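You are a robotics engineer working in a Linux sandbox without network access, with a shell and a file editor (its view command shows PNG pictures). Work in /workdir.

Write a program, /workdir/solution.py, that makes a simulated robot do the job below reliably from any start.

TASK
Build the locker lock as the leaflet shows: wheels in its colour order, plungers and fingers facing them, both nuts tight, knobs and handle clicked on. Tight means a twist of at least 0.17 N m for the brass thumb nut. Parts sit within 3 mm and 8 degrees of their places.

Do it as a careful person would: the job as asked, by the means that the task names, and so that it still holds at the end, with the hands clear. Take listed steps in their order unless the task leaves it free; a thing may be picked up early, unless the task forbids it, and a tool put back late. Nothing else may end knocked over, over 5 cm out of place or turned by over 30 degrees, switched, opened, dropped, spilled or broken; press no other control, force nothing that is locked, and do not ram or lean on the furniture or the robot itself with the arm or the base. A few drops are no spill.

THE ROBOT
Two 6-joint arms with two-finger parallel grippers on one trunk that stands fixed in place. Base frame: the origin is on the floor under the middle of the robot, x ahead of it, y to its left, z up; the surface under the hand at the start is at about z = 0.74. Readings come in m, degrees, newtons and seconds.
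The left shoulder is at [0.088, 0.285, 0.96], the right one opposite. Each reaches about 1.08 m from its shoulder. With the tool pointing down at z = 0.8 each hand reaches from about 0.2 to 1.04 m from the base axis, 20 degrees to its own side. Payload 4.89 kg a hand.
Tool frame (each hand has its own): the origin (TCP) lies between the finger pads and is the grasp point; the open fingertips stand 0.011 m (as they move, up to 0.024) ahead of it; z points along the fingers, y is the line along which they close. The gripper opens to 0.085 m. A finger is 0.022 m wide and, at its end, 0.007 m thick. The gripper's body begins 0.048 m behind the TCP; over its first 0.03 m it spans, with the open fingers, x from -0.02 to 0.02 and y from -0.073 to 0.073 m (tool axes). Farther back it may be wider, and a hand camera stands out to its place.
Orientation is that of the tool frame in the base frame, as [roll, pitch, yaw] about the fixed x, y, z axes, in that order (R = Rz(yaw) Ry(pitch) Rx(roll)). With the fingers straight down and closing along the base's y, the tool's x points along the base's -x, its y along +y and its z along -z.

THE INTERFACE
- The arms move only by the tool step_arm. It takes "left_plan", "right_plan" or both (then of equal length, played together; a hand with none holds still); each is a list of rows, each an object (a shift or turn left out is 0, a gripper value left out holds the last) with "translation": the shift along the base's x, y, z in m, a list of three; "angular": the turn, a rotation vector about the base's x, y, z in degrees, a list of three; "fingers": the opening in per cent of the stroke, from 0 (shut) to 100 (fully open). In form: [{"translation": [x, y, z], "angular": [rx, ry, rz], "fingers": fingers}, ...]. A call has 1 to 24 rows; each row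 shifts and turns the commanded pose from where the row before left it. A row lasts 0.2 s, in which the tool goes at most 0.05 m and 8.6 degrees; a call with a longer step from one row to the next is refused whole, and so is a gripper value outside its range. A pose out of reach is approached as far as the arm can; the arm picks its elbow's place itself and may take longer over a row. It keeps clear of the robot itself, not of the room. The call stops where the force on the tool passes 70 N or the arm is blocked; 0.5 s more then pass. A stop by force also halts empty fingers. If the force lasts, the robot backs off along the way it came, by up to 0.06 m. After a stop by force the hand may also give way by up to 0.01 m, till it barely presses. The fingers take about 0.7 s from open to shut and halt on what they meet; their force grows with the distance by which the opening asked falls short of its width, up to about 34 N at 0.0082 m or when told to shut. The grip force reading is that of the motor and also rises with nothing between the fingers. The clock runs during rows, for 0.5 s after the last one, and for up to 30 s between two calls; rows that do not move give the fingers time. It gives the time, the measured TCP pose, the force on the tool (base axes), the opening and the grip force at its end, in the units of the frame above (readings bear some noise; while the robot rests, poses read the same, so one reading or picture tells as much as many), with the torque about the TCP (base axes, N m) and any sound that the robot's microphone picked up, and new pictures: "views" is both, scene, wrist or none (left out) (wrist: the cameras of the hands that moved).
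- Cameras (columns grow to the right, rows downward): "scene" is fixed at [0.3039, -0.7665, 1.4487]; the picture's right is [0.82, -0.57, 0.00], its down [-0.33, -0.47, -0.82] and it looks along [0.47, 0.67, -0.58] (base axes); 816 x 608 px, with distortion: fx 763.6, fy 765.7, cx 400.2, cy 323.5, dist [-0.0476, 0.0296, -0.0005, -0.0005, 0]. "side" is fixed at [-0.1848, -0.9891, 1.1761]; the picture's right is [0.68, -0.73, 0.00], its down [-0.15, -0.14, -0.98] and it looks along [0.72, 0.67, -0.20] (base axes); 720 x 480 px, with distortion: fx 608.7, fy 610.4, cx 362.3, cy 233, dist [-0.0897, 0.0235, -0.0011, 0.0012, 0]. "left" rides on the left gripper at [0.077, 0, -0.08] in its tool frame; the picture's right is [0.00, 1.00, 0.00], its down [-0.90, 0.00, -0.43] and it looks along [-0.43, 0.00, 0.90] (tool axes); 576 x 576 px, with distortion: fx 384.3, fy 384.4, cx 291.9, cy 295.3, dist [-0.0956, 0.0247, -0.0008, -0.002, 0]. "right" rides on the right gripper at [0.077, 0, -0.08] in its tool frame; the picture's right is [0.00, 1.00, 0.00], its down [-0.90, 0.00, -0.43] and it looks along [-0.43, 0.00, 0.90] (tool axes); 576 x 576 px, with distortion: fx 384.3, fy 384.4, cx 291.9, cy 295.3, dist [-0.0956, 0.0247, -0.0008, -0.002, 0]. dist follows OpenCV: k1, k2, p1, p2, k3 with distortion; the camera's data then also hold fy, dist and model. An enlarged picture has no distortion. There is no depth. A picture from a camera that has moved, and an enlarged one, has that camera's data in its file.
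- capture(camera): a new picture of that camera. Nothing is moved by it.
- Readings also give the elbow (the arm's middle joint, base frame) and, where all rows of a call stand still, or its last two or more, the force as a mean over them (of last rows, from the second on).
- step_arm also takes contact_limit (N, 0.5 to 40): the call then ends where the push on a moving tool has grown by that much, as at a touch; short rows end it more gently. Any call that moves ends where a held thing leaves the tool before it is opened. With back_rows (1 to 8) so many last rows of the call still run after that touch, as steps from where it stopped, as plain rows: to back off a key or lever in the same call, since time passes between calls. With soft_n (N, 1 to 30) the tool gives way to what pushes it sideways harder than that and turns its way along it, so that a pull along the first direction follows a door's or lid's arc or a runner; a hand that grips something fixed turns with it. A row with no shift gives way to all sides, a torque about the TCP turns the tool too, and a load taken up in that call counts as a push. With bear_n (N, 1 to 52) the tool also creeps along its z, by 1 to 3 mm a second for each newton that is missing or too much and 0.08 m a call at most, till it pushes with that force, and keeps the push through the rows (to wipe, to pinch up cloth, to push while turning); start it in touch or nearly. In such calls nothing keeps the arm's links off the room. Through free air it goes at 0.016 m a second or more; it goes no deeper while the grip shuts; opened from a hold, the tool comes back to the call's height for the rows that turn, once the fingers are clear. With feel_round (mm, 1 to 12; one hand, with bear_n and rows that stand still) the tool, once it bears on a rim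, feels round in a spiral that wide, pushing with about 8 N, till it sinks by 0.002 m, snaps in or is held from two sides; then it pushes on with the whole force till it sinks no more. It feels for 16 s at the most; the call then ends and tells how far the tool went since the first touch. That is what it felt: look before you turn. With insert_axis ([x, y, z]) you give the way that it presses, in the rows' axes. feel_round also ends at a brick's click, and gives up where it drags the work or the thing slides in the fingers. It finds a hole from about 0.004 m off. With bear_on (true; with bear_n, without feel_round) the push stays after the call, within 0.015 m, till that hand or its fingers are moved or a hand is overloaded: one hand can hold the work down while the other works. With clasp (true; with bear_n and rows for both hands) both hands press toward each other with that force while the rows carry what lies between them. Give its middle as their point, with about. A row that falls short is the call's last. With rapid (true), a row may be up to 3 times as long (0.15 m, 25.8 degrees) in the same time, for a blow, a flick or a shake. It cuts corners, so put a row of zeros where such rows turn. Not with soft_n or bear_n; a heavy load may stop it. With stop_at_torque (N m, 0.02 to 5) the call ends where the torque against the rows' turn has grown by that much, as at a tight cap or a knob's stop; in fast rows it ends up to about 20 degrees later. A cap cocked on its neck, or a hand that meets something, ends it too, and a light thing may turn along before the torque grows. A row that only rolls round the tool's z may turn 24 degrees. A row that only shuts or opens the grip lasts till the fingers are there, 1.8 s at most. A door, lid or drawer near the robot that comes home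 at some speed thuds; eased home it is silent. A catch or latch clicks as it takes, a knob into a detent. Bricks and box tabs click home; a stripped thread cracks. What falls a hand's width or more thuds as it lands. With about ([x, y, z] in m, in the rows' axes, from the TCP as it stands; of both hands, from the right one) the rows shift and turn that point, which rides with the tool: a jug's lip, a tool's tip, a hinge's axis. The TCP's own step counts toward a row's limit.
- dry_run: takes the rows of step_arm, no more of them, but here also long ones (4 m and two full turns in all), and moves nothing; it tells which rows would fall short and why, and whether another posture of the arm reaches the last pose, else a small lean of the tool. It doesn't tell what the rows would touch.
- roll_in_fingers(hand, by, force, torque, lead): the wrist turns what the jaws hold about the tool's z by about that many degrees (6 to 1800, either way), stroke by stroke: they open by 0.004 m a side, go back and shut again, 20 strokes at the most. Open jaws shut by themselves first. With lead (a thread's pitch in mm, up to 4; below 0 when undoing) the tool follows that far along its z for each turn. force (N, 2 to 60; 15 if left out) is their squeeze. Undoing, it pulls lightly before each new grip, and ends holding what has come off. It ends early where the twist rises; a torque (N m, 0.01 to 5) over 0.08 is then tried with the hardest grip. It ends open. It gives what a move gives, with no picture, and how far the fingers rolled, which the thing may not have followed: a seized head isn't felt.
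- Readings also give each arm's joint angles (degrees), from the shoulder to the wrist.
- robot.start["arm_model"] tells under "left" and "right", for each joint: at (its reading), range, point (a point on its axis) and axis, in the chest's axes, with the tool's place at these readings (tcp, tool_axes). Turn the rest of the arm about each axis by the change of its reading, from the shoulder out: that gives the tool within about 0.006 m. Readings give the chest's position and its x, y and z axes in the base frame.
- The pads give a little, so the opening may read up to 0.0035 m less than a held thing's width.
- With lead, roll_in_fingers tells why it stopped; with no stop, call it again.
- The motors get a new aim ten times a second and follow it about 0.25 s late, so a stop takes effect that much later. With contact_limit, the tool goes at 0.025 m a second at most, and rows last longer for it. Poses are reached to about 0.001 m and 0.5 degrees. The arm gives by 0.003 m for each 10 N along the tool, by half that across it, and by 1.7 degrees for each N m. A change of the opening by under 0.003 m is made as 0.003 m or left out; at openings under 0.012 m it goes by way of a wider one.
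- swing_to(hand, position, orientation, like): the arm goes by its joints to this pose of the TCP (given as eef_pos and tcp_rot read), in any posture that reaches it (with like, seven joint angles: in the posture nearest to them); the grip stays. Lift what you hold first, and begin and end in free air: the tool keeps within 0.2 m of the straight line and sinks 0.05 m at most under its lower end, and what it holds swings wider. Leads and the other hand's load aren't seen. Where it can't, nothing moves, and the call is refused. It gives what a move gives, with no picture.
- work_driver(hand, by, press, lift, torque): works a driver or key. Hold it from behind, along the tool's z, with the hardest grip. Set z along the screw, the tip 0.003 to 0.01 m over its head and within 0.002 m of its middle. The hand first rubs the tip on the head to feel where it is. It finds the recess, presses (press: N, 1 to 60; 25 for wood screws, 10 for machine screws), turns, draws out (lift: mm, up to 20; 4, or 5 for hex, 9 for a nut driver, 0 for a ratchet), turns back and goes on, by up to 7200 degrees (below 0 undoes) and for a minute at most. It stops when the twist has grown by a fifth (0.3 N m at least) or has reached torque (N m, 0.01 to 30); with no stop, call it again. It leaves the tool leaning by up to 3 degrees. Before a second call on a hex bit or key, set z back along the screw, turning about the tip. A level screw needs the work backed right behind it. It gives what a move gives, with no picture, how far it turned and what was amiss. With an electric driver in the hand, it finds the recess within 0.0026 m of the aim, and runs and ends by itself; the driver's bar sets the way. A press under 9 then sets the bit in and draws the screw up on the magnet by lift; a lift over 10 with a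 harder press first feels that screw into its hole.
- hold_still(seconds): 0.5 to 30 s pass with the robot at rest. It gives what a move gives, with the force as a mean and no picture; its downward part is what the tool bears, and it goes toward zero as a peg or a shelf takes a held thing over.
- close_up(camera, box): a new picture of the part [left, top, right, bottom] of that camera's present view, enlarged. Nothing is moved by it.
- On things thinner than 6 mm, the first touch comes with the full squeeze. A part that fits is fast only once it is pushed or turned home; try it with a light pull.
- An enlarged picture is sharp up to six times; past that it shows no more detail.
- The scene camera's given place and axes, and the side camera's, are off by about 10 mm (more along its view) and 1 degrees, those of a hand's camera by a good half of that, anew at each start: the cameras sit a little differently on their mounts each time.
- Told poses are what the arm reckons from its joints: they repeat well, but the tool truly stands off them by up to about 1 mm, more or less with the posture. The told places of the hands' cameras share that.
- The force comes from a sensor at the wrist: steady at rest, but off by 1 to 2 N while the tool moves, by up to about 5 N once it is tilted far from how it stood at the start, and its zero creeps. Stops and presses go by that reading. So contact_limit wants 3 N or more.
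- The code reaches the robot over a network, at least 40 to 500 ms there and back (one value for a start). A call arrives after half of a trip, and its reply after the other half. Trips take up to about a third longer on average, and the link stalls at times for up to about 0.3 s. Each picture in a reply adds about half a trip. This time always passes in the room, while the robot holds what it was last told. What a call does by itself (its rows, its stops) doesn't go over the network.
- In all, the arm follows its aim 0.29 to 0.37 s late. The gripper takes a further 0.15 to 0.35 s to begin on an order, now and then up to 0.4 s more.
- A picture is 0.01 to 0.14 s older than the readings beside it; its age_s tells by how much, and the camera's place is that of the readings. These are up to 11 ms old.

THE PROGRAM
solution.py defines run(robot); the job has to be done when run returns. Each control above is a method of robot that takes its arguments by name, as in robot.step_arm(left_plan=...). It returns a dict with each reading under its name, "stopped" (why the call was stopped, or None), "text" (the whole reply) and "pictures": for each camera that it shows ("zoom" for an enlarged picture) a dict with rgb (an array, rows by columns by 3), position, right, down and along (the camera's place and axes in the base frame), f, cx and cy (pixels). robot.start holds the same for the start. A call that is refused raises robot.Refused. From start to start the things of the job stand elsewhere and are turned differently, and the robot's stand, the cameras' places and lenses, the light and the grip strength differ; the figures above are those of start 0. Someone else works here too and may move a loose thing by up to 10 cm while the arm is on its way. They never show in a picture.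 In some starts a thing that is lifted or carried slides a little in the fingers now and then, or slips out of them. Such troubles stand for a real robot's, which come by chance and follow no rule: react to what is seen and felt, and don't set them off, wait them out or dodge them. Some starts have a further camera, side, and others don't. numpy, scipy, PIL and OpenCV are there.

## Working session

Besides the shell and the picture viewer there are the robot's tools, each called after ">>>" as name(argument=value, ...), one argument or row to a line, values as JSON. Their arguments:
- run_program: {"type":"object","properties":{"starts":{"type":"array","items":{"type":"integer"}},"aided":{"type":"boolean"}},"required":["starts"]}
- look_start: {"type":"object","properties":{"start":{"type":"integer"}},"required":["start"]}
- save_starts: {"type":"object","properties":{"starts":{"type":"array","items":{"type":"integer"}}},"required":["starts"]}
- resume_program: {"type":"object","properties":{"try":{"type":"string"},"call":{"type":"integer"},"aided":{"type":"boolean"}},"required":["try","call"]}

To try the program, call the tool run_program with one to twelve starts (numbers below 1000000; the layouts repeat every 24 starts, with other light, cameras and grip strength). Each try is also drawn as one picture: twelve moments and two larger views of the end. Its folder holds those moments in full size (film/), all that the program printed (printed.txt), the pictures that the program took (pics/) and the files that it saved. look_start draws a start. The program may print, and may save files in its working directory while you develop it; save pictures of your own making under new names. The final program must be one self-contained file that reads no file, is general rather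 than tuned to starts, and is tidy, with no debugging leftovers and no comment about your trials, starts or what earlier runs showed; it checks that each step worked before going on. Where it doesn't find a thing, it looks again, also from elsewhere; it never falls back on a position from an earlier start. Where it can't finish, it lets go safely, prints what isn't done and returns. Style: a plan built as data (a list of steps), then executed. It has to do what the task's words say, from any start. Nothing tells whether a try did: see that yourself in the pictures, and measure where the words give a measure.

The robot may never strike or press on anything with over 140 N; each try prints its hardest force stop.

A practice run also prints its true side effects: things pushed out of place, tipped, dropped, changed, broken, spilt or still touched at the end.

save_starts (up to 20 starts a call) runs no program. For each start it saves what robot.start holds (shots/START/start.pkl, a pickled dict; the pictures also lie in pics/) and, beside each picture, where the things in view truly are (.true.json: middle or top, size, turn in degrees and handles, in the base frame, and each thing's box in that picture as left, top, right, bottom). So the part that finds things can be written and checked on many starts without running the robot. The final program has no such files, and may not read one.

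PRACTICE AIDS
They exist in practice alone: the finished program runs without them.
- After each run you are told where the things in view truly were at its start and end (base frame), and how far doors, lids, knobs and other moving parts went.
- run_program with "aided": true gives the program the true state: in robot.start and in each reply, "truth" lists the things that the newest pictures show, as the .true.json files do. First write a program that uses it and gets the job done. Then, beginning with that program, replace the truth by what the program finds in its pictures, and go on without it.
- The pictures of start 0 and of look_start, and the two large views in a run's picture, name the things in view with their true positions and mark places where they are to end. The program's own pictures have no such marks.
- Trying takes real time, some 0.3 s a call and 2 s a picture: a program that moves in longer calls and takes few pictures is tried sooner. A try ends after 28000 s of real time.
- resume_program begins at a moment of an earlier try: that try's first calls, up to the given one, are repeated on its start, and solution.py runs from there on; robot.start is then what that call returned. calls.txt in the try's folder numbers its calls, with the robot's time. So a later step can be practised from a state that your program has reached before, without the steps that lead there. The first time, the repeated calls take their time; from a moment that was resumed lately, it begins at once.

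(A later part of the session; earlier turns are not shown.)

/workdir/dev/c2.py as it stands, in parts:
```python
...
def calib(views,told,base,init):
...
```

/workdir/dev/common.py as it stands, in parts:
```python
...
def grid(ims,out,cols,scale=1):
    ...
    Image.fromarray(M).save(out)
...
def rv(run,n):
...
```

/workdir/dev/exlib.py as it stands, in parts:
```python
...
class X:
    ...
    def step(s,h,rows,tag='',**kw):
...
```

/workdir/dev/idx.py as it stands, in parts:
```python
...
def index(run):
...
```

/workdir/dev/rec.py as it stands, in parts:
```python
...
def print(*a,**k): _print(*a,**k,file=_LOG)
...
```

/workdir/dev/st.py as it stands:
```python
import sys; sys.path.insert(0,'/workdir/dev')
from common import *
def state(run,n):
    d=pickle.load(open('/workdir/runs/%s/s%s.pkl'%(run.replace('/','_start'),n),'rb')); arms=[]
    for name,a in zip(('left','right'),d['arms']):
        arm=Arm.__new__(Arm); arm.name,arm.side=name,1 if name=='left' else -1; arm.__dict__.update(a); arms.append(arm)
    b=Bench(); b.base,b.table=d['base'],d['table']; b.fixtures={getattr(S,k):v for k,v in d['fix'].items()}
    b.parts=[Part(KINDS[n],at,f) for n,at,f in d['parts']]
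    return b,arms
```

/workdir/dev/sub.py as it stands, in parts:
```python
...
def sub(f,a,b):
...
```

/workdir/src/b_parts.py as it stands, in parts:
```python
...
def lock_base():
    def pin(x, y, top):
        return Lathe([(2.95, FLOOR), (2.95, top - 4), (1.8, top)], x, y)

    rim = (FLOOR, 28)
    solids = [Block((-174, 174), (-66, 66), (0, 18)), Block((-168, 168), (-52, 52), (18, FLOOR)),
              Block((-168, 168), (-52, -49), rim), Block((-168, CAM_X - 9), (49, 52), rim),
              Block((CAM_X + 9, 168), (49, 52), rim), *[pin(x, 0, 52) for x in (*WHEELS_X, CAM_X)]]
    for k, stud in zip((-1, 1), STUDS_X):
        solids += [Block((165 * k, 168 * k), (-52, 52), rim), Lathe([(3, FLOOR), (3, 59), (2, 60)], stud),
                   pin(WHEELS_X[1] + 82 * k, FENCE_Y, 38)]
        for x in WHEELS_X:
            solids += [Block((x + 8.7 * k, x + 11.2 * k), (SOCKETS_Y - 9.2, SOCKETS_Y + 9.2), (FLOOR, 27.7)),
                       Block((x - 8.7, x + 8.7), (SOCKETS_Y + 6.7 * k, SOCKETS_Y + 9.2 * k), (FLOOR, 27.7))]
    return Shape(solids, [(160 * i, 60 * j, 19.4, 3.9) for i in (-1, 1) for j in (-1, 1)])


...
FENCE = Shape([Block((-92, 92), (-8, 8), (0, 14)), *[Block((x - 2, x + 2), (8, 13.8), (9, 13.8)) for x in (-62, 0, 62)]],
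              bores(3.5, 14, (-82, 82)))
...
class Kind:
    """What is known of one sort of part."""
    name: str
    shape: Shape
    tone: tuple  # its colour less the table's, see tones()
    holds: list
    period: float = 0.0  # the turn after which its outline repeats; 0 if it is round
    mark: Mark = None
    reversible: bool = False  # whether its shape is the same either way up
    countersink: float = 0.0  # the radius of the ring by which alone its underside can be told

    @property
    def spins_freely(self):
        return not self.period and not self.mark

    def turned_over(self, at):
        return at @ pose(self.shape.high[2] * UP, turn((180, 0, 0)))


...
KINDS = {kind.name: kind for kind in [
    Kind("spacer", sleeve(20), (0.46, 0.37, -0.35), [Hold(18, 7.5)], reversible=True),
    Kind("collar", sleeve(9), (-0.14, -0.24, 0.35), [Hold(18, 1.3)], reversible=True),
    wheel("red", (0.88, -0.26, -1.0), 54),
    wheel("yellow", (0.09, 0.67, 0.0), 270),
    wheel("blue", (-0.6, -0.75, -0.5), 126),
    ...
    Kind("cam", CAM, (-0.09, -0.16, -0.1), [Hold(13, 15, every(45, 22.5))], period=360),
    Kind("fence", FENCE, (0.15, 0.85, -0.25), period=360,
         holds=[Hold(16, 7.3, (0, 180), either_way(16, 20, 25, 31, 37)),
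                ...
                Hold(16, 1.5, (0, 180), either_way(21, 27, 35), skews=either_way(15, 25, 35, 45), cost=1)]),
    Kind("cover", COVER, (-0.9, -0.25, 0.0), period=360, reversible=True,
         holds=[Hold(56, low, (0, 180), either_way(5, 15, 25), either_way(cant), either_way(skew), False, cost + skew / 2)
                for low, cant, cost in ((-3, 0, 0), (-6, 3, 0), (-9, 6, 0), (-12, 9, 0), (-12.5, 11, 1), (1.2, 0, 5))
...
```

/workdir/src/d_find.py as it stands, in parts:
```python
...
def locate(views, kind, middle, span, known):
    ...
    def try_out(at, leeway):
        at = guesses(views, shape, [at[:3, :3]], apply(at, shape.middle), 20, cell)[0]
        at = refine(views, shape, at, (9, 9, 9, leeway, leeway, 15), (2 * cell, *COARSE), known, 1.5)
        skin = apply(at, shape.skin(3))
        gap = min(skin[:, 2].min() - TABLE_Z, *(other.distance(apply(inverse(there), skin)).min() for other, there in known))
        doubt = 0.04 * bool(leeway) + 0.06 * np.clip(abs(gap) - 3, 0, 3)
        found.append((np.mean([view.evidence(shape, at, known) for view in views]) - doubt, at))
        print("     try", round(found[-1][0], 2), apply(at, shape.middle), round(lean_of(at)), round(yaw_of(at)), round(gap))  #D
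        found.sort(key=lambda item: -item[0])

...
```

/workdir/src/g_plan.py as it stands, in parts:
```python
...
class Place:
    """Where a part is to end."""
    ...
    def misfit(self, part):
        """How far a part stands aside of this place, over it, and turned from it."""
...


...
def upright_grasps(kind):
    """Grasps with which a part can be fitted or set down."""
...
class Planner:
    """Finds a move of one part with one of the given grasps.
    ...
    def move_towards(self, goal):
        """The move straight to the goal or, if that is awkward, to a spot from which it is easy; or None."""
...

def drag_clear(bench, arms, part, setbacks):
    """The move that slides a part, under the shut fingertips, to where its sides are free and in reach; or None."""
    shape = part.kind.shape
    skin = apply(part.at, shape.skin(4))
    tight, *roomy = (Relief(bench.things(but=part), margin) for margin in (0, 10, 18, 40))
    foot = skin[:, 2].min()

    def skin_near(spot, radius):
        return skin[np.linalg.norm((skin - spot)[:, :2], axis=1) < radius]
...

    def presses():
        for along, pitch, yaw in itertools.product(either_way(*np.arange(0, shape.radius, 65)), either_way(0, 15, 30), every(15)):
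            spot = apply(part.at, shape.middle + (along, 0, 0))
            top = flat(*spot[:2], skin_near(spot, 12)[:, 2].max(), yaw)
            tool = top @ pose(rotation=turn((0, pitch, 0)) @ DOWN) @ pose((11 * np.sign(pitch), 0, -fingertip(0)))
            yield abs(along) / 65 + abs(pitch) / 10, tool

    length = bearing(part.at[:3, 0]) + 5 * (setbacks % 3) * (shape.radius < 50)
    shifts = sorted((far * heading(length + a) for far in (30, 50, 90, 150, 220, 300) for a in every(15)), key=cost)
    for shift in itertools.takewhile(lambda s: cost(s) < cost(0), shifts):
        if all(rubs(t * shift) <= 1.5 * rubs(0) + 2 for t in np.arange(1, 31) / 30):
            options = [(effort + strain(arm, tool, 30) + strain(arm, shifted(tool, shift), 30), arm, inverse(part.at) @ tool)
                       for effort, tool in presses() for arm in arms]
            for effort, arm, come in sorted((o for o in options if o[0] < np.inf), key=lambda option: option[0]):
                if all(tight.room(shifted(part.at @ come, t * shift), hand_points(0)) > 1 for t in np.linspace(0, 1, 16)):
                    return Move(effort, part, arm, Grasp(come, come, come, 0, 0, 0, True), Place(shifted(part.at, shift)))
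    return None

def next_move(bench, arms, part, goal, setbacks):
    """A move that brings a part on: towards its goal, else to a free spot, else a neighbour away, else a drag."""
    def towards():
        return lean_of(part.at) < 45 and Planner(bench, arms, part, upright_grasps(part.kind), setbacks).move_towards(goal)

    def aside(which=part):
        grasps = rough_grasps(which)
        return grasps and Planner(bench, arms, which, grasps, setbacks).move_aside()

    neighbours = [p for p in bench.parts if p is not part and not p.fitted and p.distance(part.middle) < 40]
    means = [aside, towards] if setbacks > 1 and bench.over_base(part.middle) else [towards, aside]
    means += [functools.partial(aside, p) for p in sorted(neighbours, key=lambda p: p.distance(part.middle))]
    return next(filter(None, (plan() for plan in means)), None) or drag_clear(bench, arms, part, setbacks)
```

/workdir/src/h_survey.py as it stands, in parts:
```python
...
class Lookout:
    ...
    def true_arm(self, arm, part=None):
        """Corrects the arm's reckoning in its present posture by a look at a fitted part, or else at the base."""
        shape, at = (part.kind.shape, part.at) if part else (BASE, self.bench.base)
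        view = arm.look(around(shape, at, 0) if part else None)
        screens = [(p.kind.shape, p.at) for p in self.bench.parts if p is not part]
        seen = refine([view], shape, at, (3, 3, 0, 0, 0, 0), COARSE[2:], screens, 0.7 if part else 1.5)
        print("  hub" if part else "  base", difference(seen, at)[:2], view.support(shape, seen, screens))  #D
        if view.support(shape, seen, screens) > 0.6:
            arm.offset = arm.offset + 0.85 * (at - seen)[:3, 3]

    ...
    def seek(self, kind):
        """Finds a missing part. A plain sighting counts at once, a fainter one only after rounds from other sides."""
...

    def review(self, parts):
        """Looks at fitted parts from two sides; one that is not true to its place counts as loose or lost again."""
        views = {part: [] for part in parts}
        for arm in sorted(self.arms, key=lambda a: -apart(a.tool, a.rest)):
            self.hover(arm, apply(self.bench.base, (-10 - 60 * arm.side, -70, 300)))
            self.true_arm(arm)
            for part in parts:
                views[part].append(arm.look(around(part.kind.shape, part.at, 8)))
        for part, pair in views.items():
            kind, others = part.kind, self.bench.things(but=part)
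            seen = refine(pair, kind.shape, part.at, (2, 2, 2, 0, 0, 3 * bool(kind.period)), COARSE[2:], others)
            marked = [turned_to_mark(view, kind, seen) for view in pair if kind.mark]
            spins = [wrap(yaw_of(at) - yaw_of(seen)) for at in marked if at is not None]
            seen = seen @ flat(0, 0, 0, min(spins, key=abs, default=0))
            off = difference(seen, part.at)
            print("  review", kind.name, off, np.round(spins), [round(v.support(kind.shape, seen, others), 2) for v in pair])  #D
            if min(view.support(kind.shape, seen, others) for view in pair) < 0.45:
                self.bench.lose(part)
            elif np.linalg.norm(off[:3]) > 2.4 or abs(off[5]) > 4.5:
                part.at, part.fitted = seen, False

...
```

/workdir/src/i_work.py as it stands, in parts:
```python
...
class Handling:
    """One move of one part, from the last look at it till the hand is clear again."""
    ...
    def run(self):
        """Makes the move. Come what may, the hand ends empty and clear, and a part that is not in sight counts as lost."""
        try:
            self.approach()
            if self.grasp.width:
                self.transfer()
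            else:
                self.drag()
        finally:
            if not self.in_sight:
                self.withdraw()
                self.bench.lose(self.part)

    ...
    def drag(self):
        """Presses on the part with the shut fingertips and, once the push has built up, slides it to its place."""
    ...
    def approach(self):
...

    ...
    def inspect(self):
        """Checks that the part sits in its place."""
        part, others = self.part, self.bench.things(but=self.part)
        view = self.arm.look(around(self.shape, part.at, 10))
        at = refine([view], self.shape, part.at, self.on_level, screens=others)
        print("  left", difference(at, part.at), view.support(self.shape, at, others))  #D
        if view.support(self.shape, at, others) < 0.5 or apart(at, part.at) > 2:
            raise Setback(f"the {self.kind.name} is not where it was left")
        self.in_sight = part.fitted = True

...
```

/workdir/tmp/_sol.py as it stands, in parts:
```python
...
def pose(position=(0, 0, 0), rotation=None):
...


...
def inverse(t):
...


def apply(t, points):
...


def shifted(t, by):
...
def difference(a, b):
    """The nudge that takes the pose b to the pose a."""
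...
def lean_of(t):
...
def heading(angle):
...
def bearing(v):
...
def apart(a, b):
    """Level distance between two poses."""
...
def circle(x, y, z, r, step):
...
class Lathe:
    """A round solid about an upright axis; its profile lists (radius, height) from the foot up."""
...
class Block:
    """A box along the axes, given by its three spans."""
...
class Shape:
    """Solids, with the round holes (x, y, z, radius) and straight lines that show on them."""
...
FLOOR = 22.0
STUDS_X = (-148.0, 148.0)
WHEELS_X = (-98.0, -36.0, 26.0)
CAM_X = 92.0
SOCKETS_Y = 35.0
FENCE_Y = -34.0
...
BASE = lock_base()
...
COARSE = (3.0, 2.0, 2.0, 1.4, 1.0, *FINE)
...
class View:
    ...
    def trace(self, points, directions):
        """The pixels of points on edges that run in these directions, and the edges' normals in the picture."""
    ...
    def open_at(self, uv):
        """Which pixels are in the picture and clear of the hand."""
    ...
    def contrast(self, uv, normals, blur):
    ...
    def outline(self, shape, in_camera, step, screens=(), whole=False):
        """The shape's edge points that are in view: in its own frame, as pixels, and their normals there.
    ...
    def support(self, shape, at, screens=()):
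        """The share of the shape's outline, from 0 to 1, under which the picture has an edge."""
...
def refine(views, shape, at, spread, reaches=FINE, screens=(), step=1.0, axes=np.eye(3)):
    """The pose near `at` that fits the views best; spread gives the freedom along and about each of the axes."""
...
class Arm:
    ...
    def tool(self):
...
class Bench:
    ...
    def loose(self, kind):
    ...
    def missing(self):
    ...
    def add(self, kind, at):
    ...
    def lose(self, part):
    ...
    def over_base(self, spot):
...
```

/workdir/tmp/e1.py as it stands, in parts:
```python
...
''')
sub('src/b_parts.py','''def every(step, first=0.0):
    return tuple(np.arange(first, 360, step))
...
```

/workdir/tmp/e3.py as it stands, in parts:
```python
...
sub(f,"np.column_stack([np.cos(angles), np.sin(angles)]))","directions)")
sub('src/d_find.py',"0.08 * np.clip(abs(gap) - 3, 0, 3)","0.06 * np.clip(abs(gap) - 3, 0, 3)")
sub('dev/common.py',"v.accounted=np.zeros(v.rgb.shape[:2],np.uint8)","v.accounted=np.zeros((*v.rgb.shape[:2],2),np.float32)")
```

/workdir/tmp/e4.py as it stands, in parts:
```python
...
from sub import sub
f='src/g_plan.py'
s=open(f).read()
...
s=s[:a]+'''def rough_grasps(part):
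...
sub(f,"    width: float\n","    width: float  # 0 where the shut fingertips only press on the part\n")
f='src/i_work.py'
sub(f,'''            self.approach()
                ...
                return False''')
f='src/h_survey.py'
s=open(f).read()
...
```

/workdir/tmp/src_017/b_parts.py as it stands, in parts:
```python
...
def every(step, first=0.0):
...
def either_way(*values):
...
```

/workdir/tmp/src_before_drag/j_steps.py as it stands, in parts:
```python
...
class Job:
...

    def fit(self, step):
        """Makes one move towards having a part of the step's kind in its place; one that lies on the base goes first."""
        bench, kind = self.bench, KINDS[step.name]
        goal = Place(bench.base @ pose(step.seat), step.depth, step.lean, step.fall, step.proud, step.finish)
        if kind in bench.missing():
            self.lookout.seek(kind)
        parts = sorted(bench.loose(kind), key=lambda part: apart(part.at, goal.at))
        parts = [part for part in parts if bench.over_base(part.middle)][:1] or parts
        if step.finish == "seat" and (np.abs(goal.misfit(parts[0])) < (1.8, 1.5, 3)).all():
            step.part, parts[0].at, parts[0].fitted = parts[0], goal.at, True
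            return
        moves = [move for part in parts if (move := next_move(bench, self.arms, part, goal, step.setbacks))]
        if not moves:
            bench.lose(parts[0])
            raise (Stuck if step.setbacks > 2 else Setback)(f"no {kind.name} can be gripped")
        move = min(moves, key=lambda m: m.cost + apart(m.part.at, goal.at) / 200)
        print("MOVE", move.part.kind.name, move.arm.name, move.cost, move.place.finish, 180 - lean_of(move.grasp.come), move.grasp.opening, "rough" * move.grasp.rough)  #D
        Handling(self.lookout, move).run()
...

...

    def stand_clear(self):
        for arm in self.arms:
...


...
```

View /workdir/tmp/m1.png

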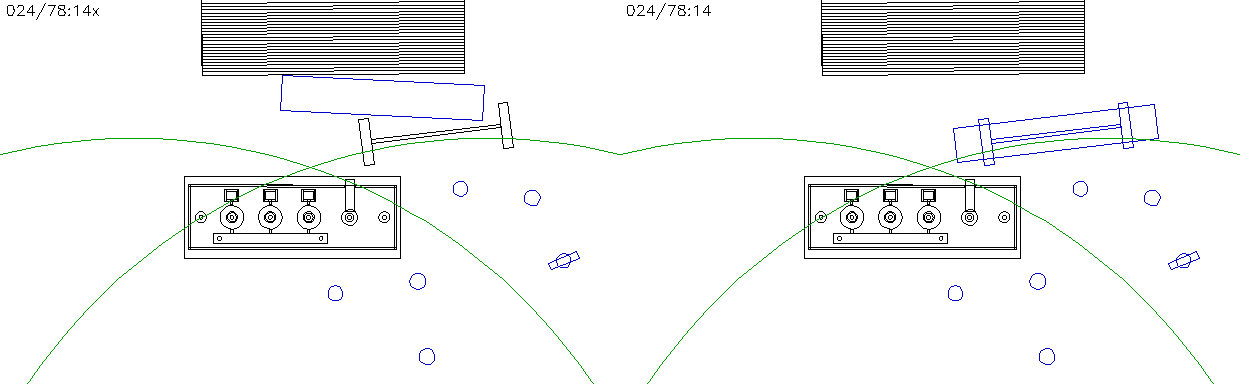

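```bash
cd /workdir/dev; export OMP_NUM_THREADS=1; python3 - <<'E'
from st import *
b,arms=state('024/79',16); v=rv('024/79',193)
scr=[(p.kind.shape,p.at) for p in b.parts if p.fitted]; ims=[]
u0,v0,w,h,z=225,130,160,220,4
for d in ((0.49,-1.14,0),(0.51,2.05,0)):
    im=cv2.resize(np.clip(v.rgb[v0:v0+h,u0:u0+w]*1.5,0,255).astype(np.uint8),None,fx=z,fy=z,interpolation=cv2.INTER_CUBIC)
    _,uv,n=v.outline(BASE,inverse(v.camera)@shifted(b.base,d),1.5,scr)
    for p in (uv-(u0,v0)+0.5)*z: cv2.circle(im,tuple(p.astype(int)),1,(0,255,0),-1)
    ims.append(im)
grid(ims,'../tmp/m1.png',2,0.9)
E
```

```text
(no output)
```

View /workdir/tmp/m1.png

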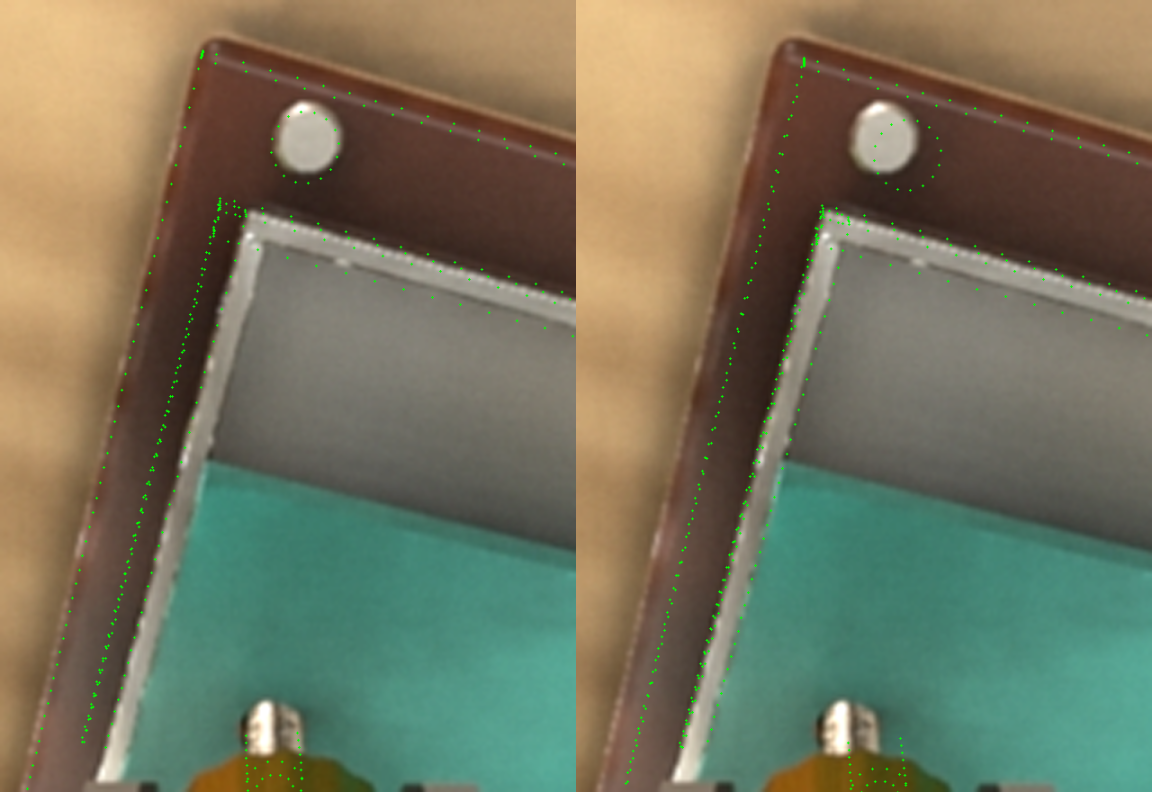

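```bash
cd /workdir/dev; export OMP_NUM_THREADS=1; cat > rim.py <<'E'
from st import *
import re
# fit the base on pins/sockets/screws only, then measure single edges
pins=Shape([s for s in BASE.solids if isinstance(s,Lathe) or (s.high[0]-s.low[0]<30 and s.high[1]-s.low[1]<30)],BASE.holes)
res={}
for run in sorted(glob.glob('/workdir/runs/02[04]_start*')):
    run=os.path.basename(run)
    if not os.path.exists('/workdir/runs/%s/s2.pkl'%run): continue
    b,arms=state(run,0)
    ns=[int(x) for x in re.findall(r'view (\d+) by true_arm',open('/workdir/runs/%s/log.txt'%run).read())][:5]
    for n in ns:
        v=rv(run,n); at=refine([v],pins,b.base,(3,3,0,0,0,0),COARSE[3:],(),0.7)
        if v.support(pins,at)<0.6: continue
        eye=apply(inverse(at),v.camera[:3,3])
        for name,axis,k,z,lo,hi in [(nm,ax,k,z,lo,hi) for k in (-1,1) for nm,ax,z,lo,hi in (('rimx',0,28,160,171),('plx',0,18,171,179),('rimy',1,28,46,55),('ply',1,18,62,70))]:
            ts=np.arange(lo,hi,0.1); al=np.arange(-45,46,2.) if axis==0 else np.arange(-150,70,2.)
            P=np.zeros((len(ts),len(al),3)); P[...,axis]=k*ts[:,None]; P[...,1-axis]=al; P[...,2]=z
            d=np.eye(3)[1-axis]
            uv,nn=v.trace(apply(at,P),d@at[:3,:3].T); ok=v.open_at(uv).all(0)
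            if ok.sum()<12: continue
            c=np.median(v.contrast(uv,nn,1.0)[:,ok],axis=1)
            pk=[round(ts[i],1) for i in range(1,len(c)-1) if c[i]>0.1 and c[i]==c[max(0,i-7):i+8].max()]
            res.setdefault((name,k),[]).append((round((k*eye[axis]-(lo+hi)/2)/(eye[2]-z),2),pk))
for key,v in sorted(res.items()):
    v.sort(); print(key,len(v)); print('   ',' '.join('%s:%s'%(a,'/'.join(map(str,p))) for a,p in v[::max(1,len(v)//16)]))
E
timeout 500 python3 rim.py
```

```text
('plx', -1) 43
    -1.1:172.9/174.8/177.2 -0.64:171.2/173.2 -0.5:172.9/176.7 -0.45:173.2/176.5 -0.43:173.4/176.3 -0.42:173.3/176.5 -0.41:173.2/176.0/177.5 -0.41:173.5/177.0 -0.4:173.3/176.8 -0.39:173.3/176.7 -0.37:173.2/176.3 -0.37:173.4/176.5 -0.35:173.4/176.8 -0.32:173.7/177.2 -0.15:173.7/177.0 -0.09:172.4/174.0/176.9 -0.08:172.4/173.9/176.9 -0.07:172.6/174.1/176.8 -0.06:172.6/173.9/175.1/177.0 -0.05:173.8/175.1/177.1 -0.02:172.7/174.1/177.8 0.1:172.7/175.1/178.5
('plx', 1) 36
    -1.18:172.4/175.2 -1.15:171.9/173.3/176.7 -1.14:171.7/172.8/176.1 -1.14:173.4/176.4 -1.12:171.8/173.7/175.8 -1.08:171.5/175.6 -0.88:173.0 -0.24:174.3/177.6 -0.07:174.8/177.4 -0.05:174.1/177.1 -0.05:174.8/177.8 -0.04:173.9/177.6 -0.04:174.5/177.3 -0.04:174.8/177.8 -0.03:174.6/177.6 -0.02:174.2/177.4 -0.01:173.1/174.8/177.3 -0.01:175.5/177.5
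('ply', -1) 102
    -0.83:66.3 -0.44:64.0/66.9 -0.09:65.8/67.4 0.02:64.9/66.6/68.0 0.03:65.0/66.1/67.9 0.04:64.7/65.8/67.7 0.04:64.9/65.9/67.9 0.04:66.0/68.0 0.05:64.7/66.1/67.9 0.05:66.1/68.0 0.06:64.8/65.9/67.6 0.06:65.0/66.1/68.0 0.07:64.7/65.8/67.8 0.07:66.2/68.0 0.08:65.1/66.1/68.2 0.09:65.2/66.4/68.3 0.11:64.4/66.0/67.9
('ply', 1) 65
    -1.06:65.8 -1.01:65.4 -1.0:65.4 -1.0:66.0 -0.94:65.3/66.8 -0.94:65.9 -0.93:65.8 -0.91:65.3 -0.9:65.2/69.6 -0.89:66.0 -0.88:66.3 -0.85:64.4/65.4 -0.83:65.3 -0.52:66.4 -0.32:66.7/69.8 -0.28:66.9 -0.06:65.1/68.1
('rimx', -1) 43
    -1.11:160.2/161.9/164.1/166.2/167.5/169.6 -0.62:161.9/165.0/166.9 -0.47:161.9/164.7/168.0 -0.41:162.2/164.9/168.9 -0.39:160.1/162.2/164.9/169.2 -0.38:161.9/164.7/168.9 -0.37:160.1/162.2/164.7/169.2 -0.37:160.3/161.9/164.9/169.5 -0.36:160.3/162.2/164.9/169.4 -0.35:160.4/162.3/165.1/169.8 -0.33:160.3/162.0/164.9/167.5/169.6 -0.33:160.5/162.3/164.9/169.6 -0.31:160.8/162.5/165.1/170.4 -0.28:160.8/162.2/165.1/167.2/170.5 -0.1:161.0/162.3/165.1/167.5 -0.04:162.6/165.0/167.8 -0.02:162.8/165.0/167.0 -0.01:161.5/162.4/164.9/166.7 -0.01:161.7/162.9/164.9/166.9/168.2 0.01:165.0/167.3 0.04:162.7/165.3/168.1 0.16:161.4/162.7/164.9/170.2
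('rimx', 1) 34
    -1.2:160.4/165.1 -1.17:160.7/164.6 -1.16:160.5/162.1/164.5 -1.15:161.6/164.5 -1.13:162.4/164.6 -1.09:161.3/165.0 -0.44:161.6/164.7/168.4 -0.01:162.8/165.5/167.5 -0.0:162.7/165.1/167.3 0.01:162.5/164.9/167.0 0.02:161.6/162.8/165.0/167.1 0.02:162.8/165.2/167.2 0.03:162.4/164.7/166.9 0.03:162.8/165.3/167.8 0.04:162.5/165.1/167.4 0.04:162.9/165.2/167.7 0.05:162.8/165.3/167.6
('rimy', -1) 103
    -0.78:46.7/49.1/51.6 -0.38:47.1/49.2/52.0/54.1 0.01:47.9/49.4/51.7 0.13:46.8/49.3/52.0 0.13:49.4/51.9 0.14:49.3/51.8/54.5 0.15:46.7/48.0/49.6/52.1 0.15:49.5/52.0 0.15:50.0/52.4 0.16:49.4/52.0 0.16:49.7/51.9 0.17:49.5/52.2 0.18:49.4/52.1 0.18:49.7/52.0/53.6 0.19:49.6/52.1 0.2:49.6/51.9 0.23:49.5/51.6 0.27:49.6/52.0/53.7/54.7
('rimy', 1) 70
    -1.03:48.7/51.7 -0.98:48.3/52.1 -0.96:46.5/48.5/52.0 -0.96:49.0/52.1 -0.91:48.7/52.0 -0.9:48.7/51.7 -0.89:46.6/48.8/51.9 -0.87:48.3/52.2 -0.86:48.6/51.7 -0.85:48.8/51.7 -0.84:49.4/52.4 -0.81:47.3/48.4/49.8/52.3/53.2 -0.8:47.4/53.6 -0.8:48.9/51.7 -0.6:49.0/51.7 -0.24:47.5/49.1/51.8/53.9 -0.22:48.4/52.1/54.7 0.02:49.5/52.2
```

```bash
cd /workdir/dev; ls -t *.py | head -20; grep -l "calibrate" *.py
```

```text
rim.py
drops_cover.py
p3.py
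top.py
tr.py
drops.py
rec.py
n2.py
n1.py
sub.py
c2.py
c1.py
res2.py
p2.py
p1.py
common.py
bl.py
mshow.py
cases.py
st.py
c2.py
x3.py
```

```bash
cd /workdir/dev; cat c2.py
```

```text
from common import *
import re,time
def cases():
    for f in sorted(glob.glob('../runs/0[12][0-9]_start*/log.txt')):
        run=f.split('/')[2]
        if run[:3] not in ('015','017','020'): continue
        ns=[int(n) for n in re.findall(r'view (\d+) by calibrate',open(f).read())]
        xs=[np.array(l.split('[')[1].split(']')[0].split(),float) for l in open(f) if 'calibration' in l]
        for k in range(min(2,len(ns)//4)):
            yield run,ns[4*k:4*k+4],xs[k] if k<len(xs) else None
def calib(views,told,base,init):
    def placed(x):
        mount = told @ nudged(np.eye(4), x[:6])
        return [inverse(v.tool @ mount) @ nudged(base, x[6:]) for v in views] + [inverse(mount)] * len(views)
    x=np.zeros(12)
    if init:
        seen=[max((search(v,BASE,[raised(base,z)],50,2.5)[0] for z in range(-28,29,7)),key=lambda i:i[0])[1] for v in views]
        A=np.vstack([np.c_[-v.camera[:3,:3],np.eye(3)[:,:2]] for v in views]); b=np.concatenate([(at-base)[:3,3] for at in seen])
        x[[0,1,2,6,7]]=np.linalg.lstsq(A,b,rcond=None)[0]
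        res=np.abs(A@x[[0,1,2,6,7]]-b).max()
    x0=x.copy()
    sights = [(v, BASE, 2.0, ()) for v in views]
    x = x+fit(sights, lambda d: placed(x+d), (6, 6, 12, 0.5, 0.5, 0.5, 20, 20, 0, 0, 0, 5), np.repeat((8, 6, 4, 3, 2) if init else (16, 12, 8, 6, 4, 3, 2), 2))
    x = x + fit(sights + [(v, PADS, 0.25, ()) for v in views], lambda d: placed(x + d),(6, 6, 12, 1, 1, 1, 20, 20, 2, 0.2, 0.2, 5), np.repeat((4, 3, 2, 1.5, 1, 0.7, 0.5, 0.3, 0.2), 2))
    return x,np.array([v.support(BASE, v.camera @ at) for v, at in zip(views, placed(x))]),x0
if __name__=='__main__':
  rng=np.random.default_rng(int(sys.argv[1]))
  for run,ns,x in list(cases())[int(sys.argv[1])%2::2]:
    views=[rv(run,n) for n in ns]; told=inverse(views[0].tool)@views[0].camera
    import p1
    base=flat(850,p1.BASEY.get(int(run.split('start')[1])%24,30),740,-90)
    if x is not None:
        told=told@nudged(np.eye(4),x[:6])
        for v in views: v.camera=v.tool@told
        base=search(views[0],BASE,[base],120,2)[0][1]
        told=told@nudged(np.eye(4),rng.normal(size=6)*(7,7,13,.6,.6,.6))
    for v in views: v.camera=v.tool@told
    base=nudged(base,rng.normal(size=6)*(9,7,0,0,0,0.8))
    t=time.time(); xn,s,x0=calib(views,told,base,True)
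    print(run,ns[0],xn[:3],'init err',(x0-xn)[[0,1,2,6,7]],s,'%.2f'%s.mean(),xn[8:11],'%.0fs'%(time.time()-t),flush=True)
```

```bash
cd /workdir/dev; export OMP_NUM_THREADS=1; cat > c3.py <<'E'
from c2 import *
import c2
from st import state
def model(v):
    pin=lambda x,y,top: Lathe([(2.95, FLOOR), (2.95, top - 4), (1.8, top)], x, y)
    X,xi,yi=((168,165,49),(165,162.5,49.4),(165,162.5,49.4),(165,162.5,49.4))[v]
    rim=(FLOOR,28)
    solids=[Block((-X,X),(-52,52),(18,FLOOR)),Block((-X,X),(-52,-yi),rim),Block((-X,CAM_X-9),(yi,52),rim),Block((CAM_X+9,X),(yi,52),rim),*[pin(x,0,52) for x in (*WHEELS_X,CAM_X)]]
    if v<3: solids.append(Block((-174,174),(-66,66),(0,18)))
    if v>=2: solids.append(Block((-177.3,177.3),(-68,68),(0,16.2)))
    for k,stud in zip((-1,1),STUDS_X):
        solids+=[Block((xi*k,X*k),(-52,52),rim),Lathe([(3,FLOOR),(3,59),(2,60)],stud),pin(WHEELS_X[1]+82*k,FENCE_Y,38)]
        for x in WHEELS_X:
            solids += [Block((x + 8.7 * k, x + 11.2 * k), (SOCKETS_Y - 9.2, SOCKETS_Y + 9.2), (FLOOR, 27.7)),Block((x - 8.7, x + 8.7), (SOCKETS_Y + 6.7 * k, SOCKETS_Y + 9.2 * k), (FLOOR, 27.7))]
    return Shape(solids,[(160*i,60*j,19.4,3.9) for i in (-1,1) for j in (-1,1)])
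if __name__=='__main__':
  for mv in map(int,sys.argv[1:]):
    c2.BASE=M=model(mv); X=[];Sp=[];T=[]
    pins=Shape([s for s in M.solids if isinstance(s,Lathe) or (s.high[0]-s.low[0]<30 and s.high[1]-s.low[1]<30)],M.holes)
    for d in sorted(glob.glob('../runs/024_start*')):
        run=d.split('/')[2]; log=open(d+'/log.txt').read(); b,arms=state(run,0)
        ns=[int(n) for n in re.findall(r'view (\d+) by calibrate',log)]
        for k,arm in enumerate(arms[::-1]):
            views=[rv(run,n) for n in ns[4*k:4*k+4]]
            for v in views: v.camera=v.tool@arm.mount
            x,s,_=calib(views,arm.mount,b.base,False); X.append(x); Sp.append(s)
        for n in [int(x) for x in re.findall(r'view (\d+) by true_arm',log)][:2]:
            v=rv(run,n); ref=refine([v],pins,b.base,(3,3,0,0,0,0),COARSE[3:],(),0.7)
            T.append([np.abs(difference(refine([v],M,shifted(ref,dd),(3,3,0,0,0,0),COARSE[2:],(),1.5),ref)[:2]).max() for dd in ((0,0,0),(0,2,0),(0,-2,0),(2,0,0),(-2,0,0))])
    X=np.array(X); T=np.array(T); print(mv,'mean',X.mean(0),'\n  sd',X.std(0),'\n  support',np.mean(Sp,0),np.min(Sp),'true_arm err',T.mean(0),T.max(0),flush=True)
E
(timeout 570 python3 c3.py 0 2 > ../tmp/a.txt & timeout 570 python3 c3.py 1 3 > ../tmp/b.txt; wait); cat ../tmp/a.txt ../tmp/b.txt
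```

```text
0 mean [-0.    0.    0.    0.    0.   -0.   -0.05 -0.06 -0.35  0.01 -0.08 -0.01] 
  sd [0.01 0.   0.   0.   0.   0.   0.4  0.28 0.5  0.1  0.15 0.04] 
  support [0.86 0.83 0.83 0.83] 0.7769231877334746 true_arm err [0.2  1.63 1.13 0.32 0.57] [0.88 3.48 3.54 1.32 3.03]
2 mean [ 0.02  0.11 -0.03  0.07 -0.01 -0.    0.06 -0.08 -0.86  0.01 -0.02 -0.01] 
  sd [0.04 0.06 0.02 0.04 0.02 0.02 0.41 0.28 0.5  0.09 0.12 0.04] 
  support [0.87 0.86 0.84 0.86] 0.8066894712631343 true_arm err [0.22 1.75 0.36 0.43 1.  ] [0.92 2.89 2.3  2.81 2.57]
1 mean [ 0.02  0.04 -0.02  0.03 -0.01  0.    0.01 -0.08 -0.7   0.02 -0.1  -0.02] 
  sd [0.04 0.04 0.01 0.02 0.01 0.02 0.4  0.28 0.48 0.09 0.12 0.04] 
  support [0.87 0.86 0.84 0.86] 0.8039491227248098 true_arm err [0.22 1.37 0.43 0.31 0.7 ] [0.95 2.79 2.35 1.4  3.04]
3 mean [ 0.02  0.12 -0.03  0.07 -0.01 -0.    0.03 -0.07 -0.85  0.01  0.01 -0.01] 
  sd [0.08 0.06 0.02 0.04 0.03 0.03 0.42 0.28 0.48 0.08 0.1  0.04] 
  support [0.86 0.85 0.83 0.85] 0.8026865922852155 true_arm err [0.26 1.81 0.66 0.63 1.1 ] [0.83 2.9  2.65 2.79 2.93]
```

```bash
cd /workdir/dev; export OMP_NUM_THREADS=1; sed -i 's/rim=(FLOOR,28)/rim=(FLOOR,27.6 if v else 28)/' c3.py; cat > c4.py <<'E'
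from c3 import *
import time
for mv in map(int,sys.argv[1:]):
    M=model(mv); out={}; t0=time.time(); cnt=0
    for d in sorted(glob.glob('../runs/024_start*')):
        run=d.split('/')[2]; b,arms=state(run,0); call=0
        sts=sorted((pickle.load(open(f,'rb'))['call'],os.path.basename(f)[1:-4]) for f in glob.glob(d+'/s*.pkl')); cur=None
        for l in open(d+'/log.txt'):
            if l[0]=='#': call=int(l[1:].split()[0])
            if l.startswith('MOVE'): kind=l.split()[1]; cur=None
            m=re.match(r'   view (\d+) by true_arm',l)
            if m: n=int(m.group(1))
            if l.startswith('  base'): cur=(n,np.array(l.split('[')[1].split(']')[0].split(),float),[s for c,s in sts if c<=call][-1])
            if l.startswith('  left') and cur and kind in ('spacer','nut','cam','cover','fence'):
                n,old,st=cur; ref=np.r_[0.85*old+np.array(l.split('[')[1].split(']')[0].split(),float)[:2]*(kind in('nut','cam')),0]
                b,_=state(run,st); v=rv(run,n); scr=[(p.kind.shape,p.at) for p in b.parts if p.fitted]
                if kind in('cover','fence'): continue
                fits=[refine([v],M,shifted(b.base,ref+(x,y,0)),(3,3,0,0,0,0),COARSE[3:],scr,1.5) for x in (-2.5,0,2.5) for y in (-2.5,0,2.5)]
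                sc=np.array([v.support(M,a,scr) for a in fits]); er=np.array([np.abs((a-b.base)[:3,3]-ref).max() for a in fits])
                out.setdefault(kind,[]).append((er[sc.argmax()],sc[er<1.3].max(initial=0)-sc[er>1.5].max(initial=0.4),sc.max())); cnt+=1
    for k,v in out.items(): v=np.array(v); print(mv,k,len(v),'err',np.sort(v[:,0])[-3:],v[:,0].mean().round(2),'margin',np.sort(v[:,1])[:4],'sup',v[:,2].min().round(2),flush=True)
    print((time.time()-t0)/cnt)
E
(timeout 570 sh -c "python3 c3.py 1; python3 c4.py 1" > ../tmp/a.txt & timeout 570 sh -c "python3 c3.py 2; python3 c4.py 2" > ../tmp/b.txt; wait); cat ../tmp/a.txt ../tmp/b.txt
```

```text
1 mean [ 0.02  0.04 -0.02  0.03 -0.01  0.   -0.02 -0.08 -0.51  0.02 -0.02 -0.02] 
  sd [0.03 0.03 0.01 0.02 0.01 0.02 0.4  0.28 0.48 0.09 0.11 0.04] 
  support [0.87 0.86 0.85 0.86] 0.8090063804700505 true_arm err [0.22 1.35 0.43 0.28 0.8 ] [0.94 2.79 2.32 1.36 2.94]
1 spacer 24 err [0.64 0.71 1.68] 0.28 margin [-0.02  0.07  0.08  0.09] sup 0.78
1 cam 12 err [0.52 0.65 0.89] 0.42 margin [0.03 0.06 0.09 0.09] sup 0.76
1 nut 18 err [0.59 0.62 0.68] 0.39 margin [0.04 0.08 0.09 0.09] sup 0.82
1.395587060186598
2 mean [ 0.02  0.11 -0.03  0.07 -0.01 -0.    0.04 -0.08 -0.71  0.01  0.05 -0.01] 
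  sd [0.05 0.05 0.02 0.03 0.02 0.02 0.41 0.28 0.5  0.09 0.12 0.04] 
  support [0.87 0.86 0.84 0.86] 0.8103351898721188 true_arm err [0.23 1.75 0.37 0.4  1.01] [0.91 2.89 2.26 2.88 2.55]
2 spacer 24 err [0.65 0.81 1.64] 0.3 margin [-0.02  0.04  0.05  0.05] sup 0.77
2 cam 12 err [0.53 0.71 0.92] 0.44 margin [0.04 0.04 0.04 0.04] sup 0.77
2 nut 18 err [0.54 0.6  0.79] 0.39 margin [0.06 0.07 0.07 0.08] sup 0.8
1.5339941404483937
```

```bash
cd /workdir/dev; export OMP_NUM_THREADS=1; python3 - <<'E'
from sub import sub
sub('b_parts.py','''    rim = (FLOOR, 28)
    solids = [Block((-174, 174), (-66, 66), (0, 18)), Block((-168, 168), (-52, 52), (18, FLOOR)),
              Block((-168, 168), (-52, -49), rim), Block((-168, CAM_X - 9), (49, 52), rim),
              Block((CAM_X + 9, 168), (49, 52), rim), *[pin(x, 0, 52) for x in (*WHEELS_X, CAM_X)]]
''','''    rim = (FLOOR, 27.6)
    solids = [Block((-174, 174), (-66, 66), (0, 18)), Block((-165, 165), (-52, 52), (18, FLOOR)),
              Block((-165, 165), (-52, -49.4), rim), Block((-165, CAM_X - 9), (49.4, 52), rim),
              Block((CAM_X + 9, 165), (49.4, 52), rim), *[pin(x, 0, 52) for x in (*WHEELS_X, CAM_X)]]
''')
sub('b_parts.py','Block((165 * k, 168 * k), (-52, 52), rim)','Block((162.5 * k, 165 * k), (-52, 52), rim)')
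sub('b_parts.py','''    countersink: float = 0.0  # the radius of the ring by which alone its underside can be told
''','''    countersink: float = 0.0  # the radius of the ring by which alone its underside can be told
    upright_bias: float = 0.0  # how much better the pictures must fit before it is taken to have toppled
''')
sub('b_parts.py','Kind("fence", FENCE, (0.15, 0.85, -0.25), period=360,','Kind("fence", FENCE, (0.15, 0.85, -0.25), period=360, upright_bias=0.04,')
sub('b_parts.py','period=360, reversible=True,\n','period=360, reversible=True, upright_bias=0.2,\n')
sub('d_find.py','doubt = 0.04 * bool(leeway) + 0.06 * np.clip(abs(gap) - 3, 0, 3)','doubt = 0.04 * bool(leeway) + 0.06 * np.clip(abs(gap) - 3, 0, 3) + kind.upright_bias * (lean_of(at) > 45)')
sub('h_survey.py','''        seen = refine([view], shape, at, (3, 3, 0, 0, 0, 0), COARSE[2:], screens, 0.7 if part else 1.5)
''','''        fits = [refine([view], shape, shifted(at, (x, y, 0)), (3, 3, 0, 0, 0, 0), COARSE[3:], screens, 0.7 if part else 1.5)
                for x, y in itertools.product(either_way(0, 2.2), repeat=2)]
        seen = max(fits, key=lambda there: view.support(shape, there, screens) - apart(there, at) / 200)
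''')
sub('i_work.py','or apart(at, part.at) > 2:','or apart(at, part.at) > (2 if self.place.finish == "seat" else 4):')
sub('h_survey.py','for view in pair) < 0.45:','for view in pair) < 0.55:')
sub('h_survey.py','''    def review(self, parts):
        """Looks at fitted parts''','''    def look_in_place(self, kind, place):
        """A part that went missing close to its place may have fallen right into it."""
        if kind in self.bench.last_seen and apart(pose(self.bench.last_seen[kind]), place) < 50:
            self.bench.add(kind, place)
            self.review(self.bench.parts[-1:])

    def review(self, parts):
        """Looks at fitted parts''')
sub('g_plan.py','''    length = bearing(part.at[:3, 0]) + 5 * (setbacks % 3) * (shape.radius < 50)
    shifts = sorted((far * heading(length + a) for far in (30, 50, 90, 150, 220, 300) for a in every(15)), key=cost)
''','''    lengthwise = bearing(part.at[:3, 0])
    shifts = sorted((far * heading(lengthwise + a) for far in (30, 50, 90, 150, 220, 300) for a in every(5)), key=cost)
''')
sub('g_plan.py','def drag_clear(bench, arms, part, setbacks):','def drag_clear(bench, arms, part):')
sub('g_plan.py','or drag_clear(bench, arms, part, setbacks)','or drag_clear(bench, arms, part)')
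sub('g_plan.py','''        return lean_of(part.at) < 45 and Planner(bench, arms, part, upright_grasps(part.kind), setbacks).move_towards(goal)
''','''        upright = lean_of(part.at) < 45
        return goal and upright and Planner(bench, arms, part, upright_grasps(part.kind), setbacks).move_towards(goal)
''')
sub('g_plan.py','towards its goal, else to a free spot, else a neighbour away, else a drag.','towards its goal, if any, else to a free spot, else a neighbour away, else a drag.')
s=open('../src/j_steps.py').read()
a=s.index('    def fit(self, step):'); b=s.index('    def stand_clear')
new='''    def goal(self, step):
        return Place(self.bench.base @ pose(step.seat), step.depth, step.lean, step.fall, step.proud, step.finish)

    def find(self, step):
        """Makes sure that the step's part is on the bench; one that sits in its place unaided completes the step."""
        kind, goal = KINDS[step.name], self.goal(step)
        if kind in self.bench.missing():
            self.lookout.look_in_place(kind, goal.at)
        if kind in self.bench.missing():
            self.lookout.seek(kind)
        seated = [part for part in self.bench.loose(kind) if (np.abs(goal.misfit(part)) < (1.8, 1.5, 3)).all()]
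        if seated and step.finish == "seat":
            step.part, seated[0].at, seated[0].fitted = seated[0], goal.at, True

    def fit(self, step):
        """Makes one move towards having a part of the step's kind in its place; one that lies on the base goes first."""
        bench, kind, goal = self.bench, KINDS[step.name], self.goal(step)
        self.find(step)
        if step.done:
            return
        parts = sorted(bench.loose(kind), key=lambda part: apart(part.at, goal.at))
        parts = [part for part in parts if bench.over_base(part.middle)][:1] or parts
        moves = [move for part in parts if (move := next_move(bench, self.arms, part, goal, step.setbacks))]
        if not moves:
            bench.lose(parts[0])
            raise (Stuck if step.setbacks > 4 else Setback)(f"no {kind.name} can be gripped")
        move = min(moves, key=lambda m: m.cost + apart(m.part.at, goal.at) / 200)
        Handling(self.lookout, move).run()
        step.part = move.part if move.part.fitted else None

    def review(self, step):
        """Takes loose parts off the base, one at each try; then looks the step's parts over, unless they are covered."""
        bench, later = self.bench, self.plan[self.plan.index(step) + 1:]
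        for other in later:
            if isinstance(other, Fit) and not other.done:
                self.find(other)
        strays = [part for part in bench.parts if not part.fitted and bench.over_base(part.middle)]
        if strays and (move := next_move(bench, self.arms, strays[0], None, step.setbacks)):
            Handling(self.lookout, move).run()
            return
        parts = [part for part in bench.parts if part.fitted and part.kind.shape in step.shapes]
        if not strays and not any(other.done for other in later):
            self.lookout.review(parts)
        for other in self.plan:
            if isinstance(other, Fit) and not other.done:
                other.part = None
        step.done = all(part.fitted for part in parts) or step.tries > 4

'''
open('../src/j_steps.py','w').write(s[:a]+new+s[b:])
sub('i_work.py','''        try:
            self.approach()
''','''        print("MOVE", self.kind.name, self.arm.name, self.place.finish, 180 - lean_of(self.grasp.come), self.grasp.opening, "rough" * self.grasp.rough)  #D
        try:
            self.approach()
''')
E
(timeout 570 python3 bl.py 3 4 157 220 308 > ../tmp/a.txt & timeout 570 python3 bl.py 340 341 345 142 > ../tmp/b.txt; wait); cat ../tmp/a.txt ../tmp/b.txt; V=1 python3 bl.py 4 | grep "try 0.[89]"; timeout 200 python3 p3.py 024/78:14x 021/57:14x
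```

```text
3 019_start23 fence 103 was 0.76/179 now 0.72 [723. 209. 747.] err 1.2 lean 180 180 36s
4 019_start23 fence 18 was 0.91/179 now 0.87 [723. 209. 747.] err 1.1 lean 180 180 10s
157 021_start52 fence 103 was 0.90/57 now 0.86 [748.  65. 748.] err 1.2 lean 57 56 11s
220 021_start56 fence 103 was 0.84/90 now 0.80 [733.  68. 751.] err 0.6 lean 90 90 11s
308 024_start78 fence 103 was 0.91/180 now 0.88 [1067.  379.  747.] err 1.1 lean 0 0 10s
340 024_start82 fence 103 was 0.88/180 now 0.87 [1096.  371.  747.] err 1.3 lean 0 0 11s
341 024_start82 fence 103 was 0.87/180 now 0.86 [1095.  371.  747.] err 1.0 lean 0 0 11s
345 024_start82 fence 103 was 0.85/90 now 0.81 [663. 302. 751.] err 1.0 lean 90 90 11s
142 021_start51 fence 58 was 0.71/3 now 0.71 [819. 166. 769.] err 0.3 lean 3 0 33s
     try 0.85 [728.93 209.22 746.3 ] 0 -87 -1
     try 0.86 [723.12 208.92 746.32] 0 93 -1
     try 0.83 [728.9  209.23 746.37] 180 0 -1
     try 0.87 [723.1  208.86 746.45] 180 0 -1
     try 0.83 [723.08 208.85 746.46] 180 -94 -1
     try 0.81 [728.94 209.23 746.3 ] 0 -87 -1
     try 0.82 [723.12 208.94 746.33] 0 93 -1
     try 0.8 [728.89 209.24 746.37] 180 156 -1
024/78:14x FAIL
021/57:14x cover r32c14@-6RD [ 942. -345.  750.] (6s) > cover r0@5 [851.  31. 782.] (1s)
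```

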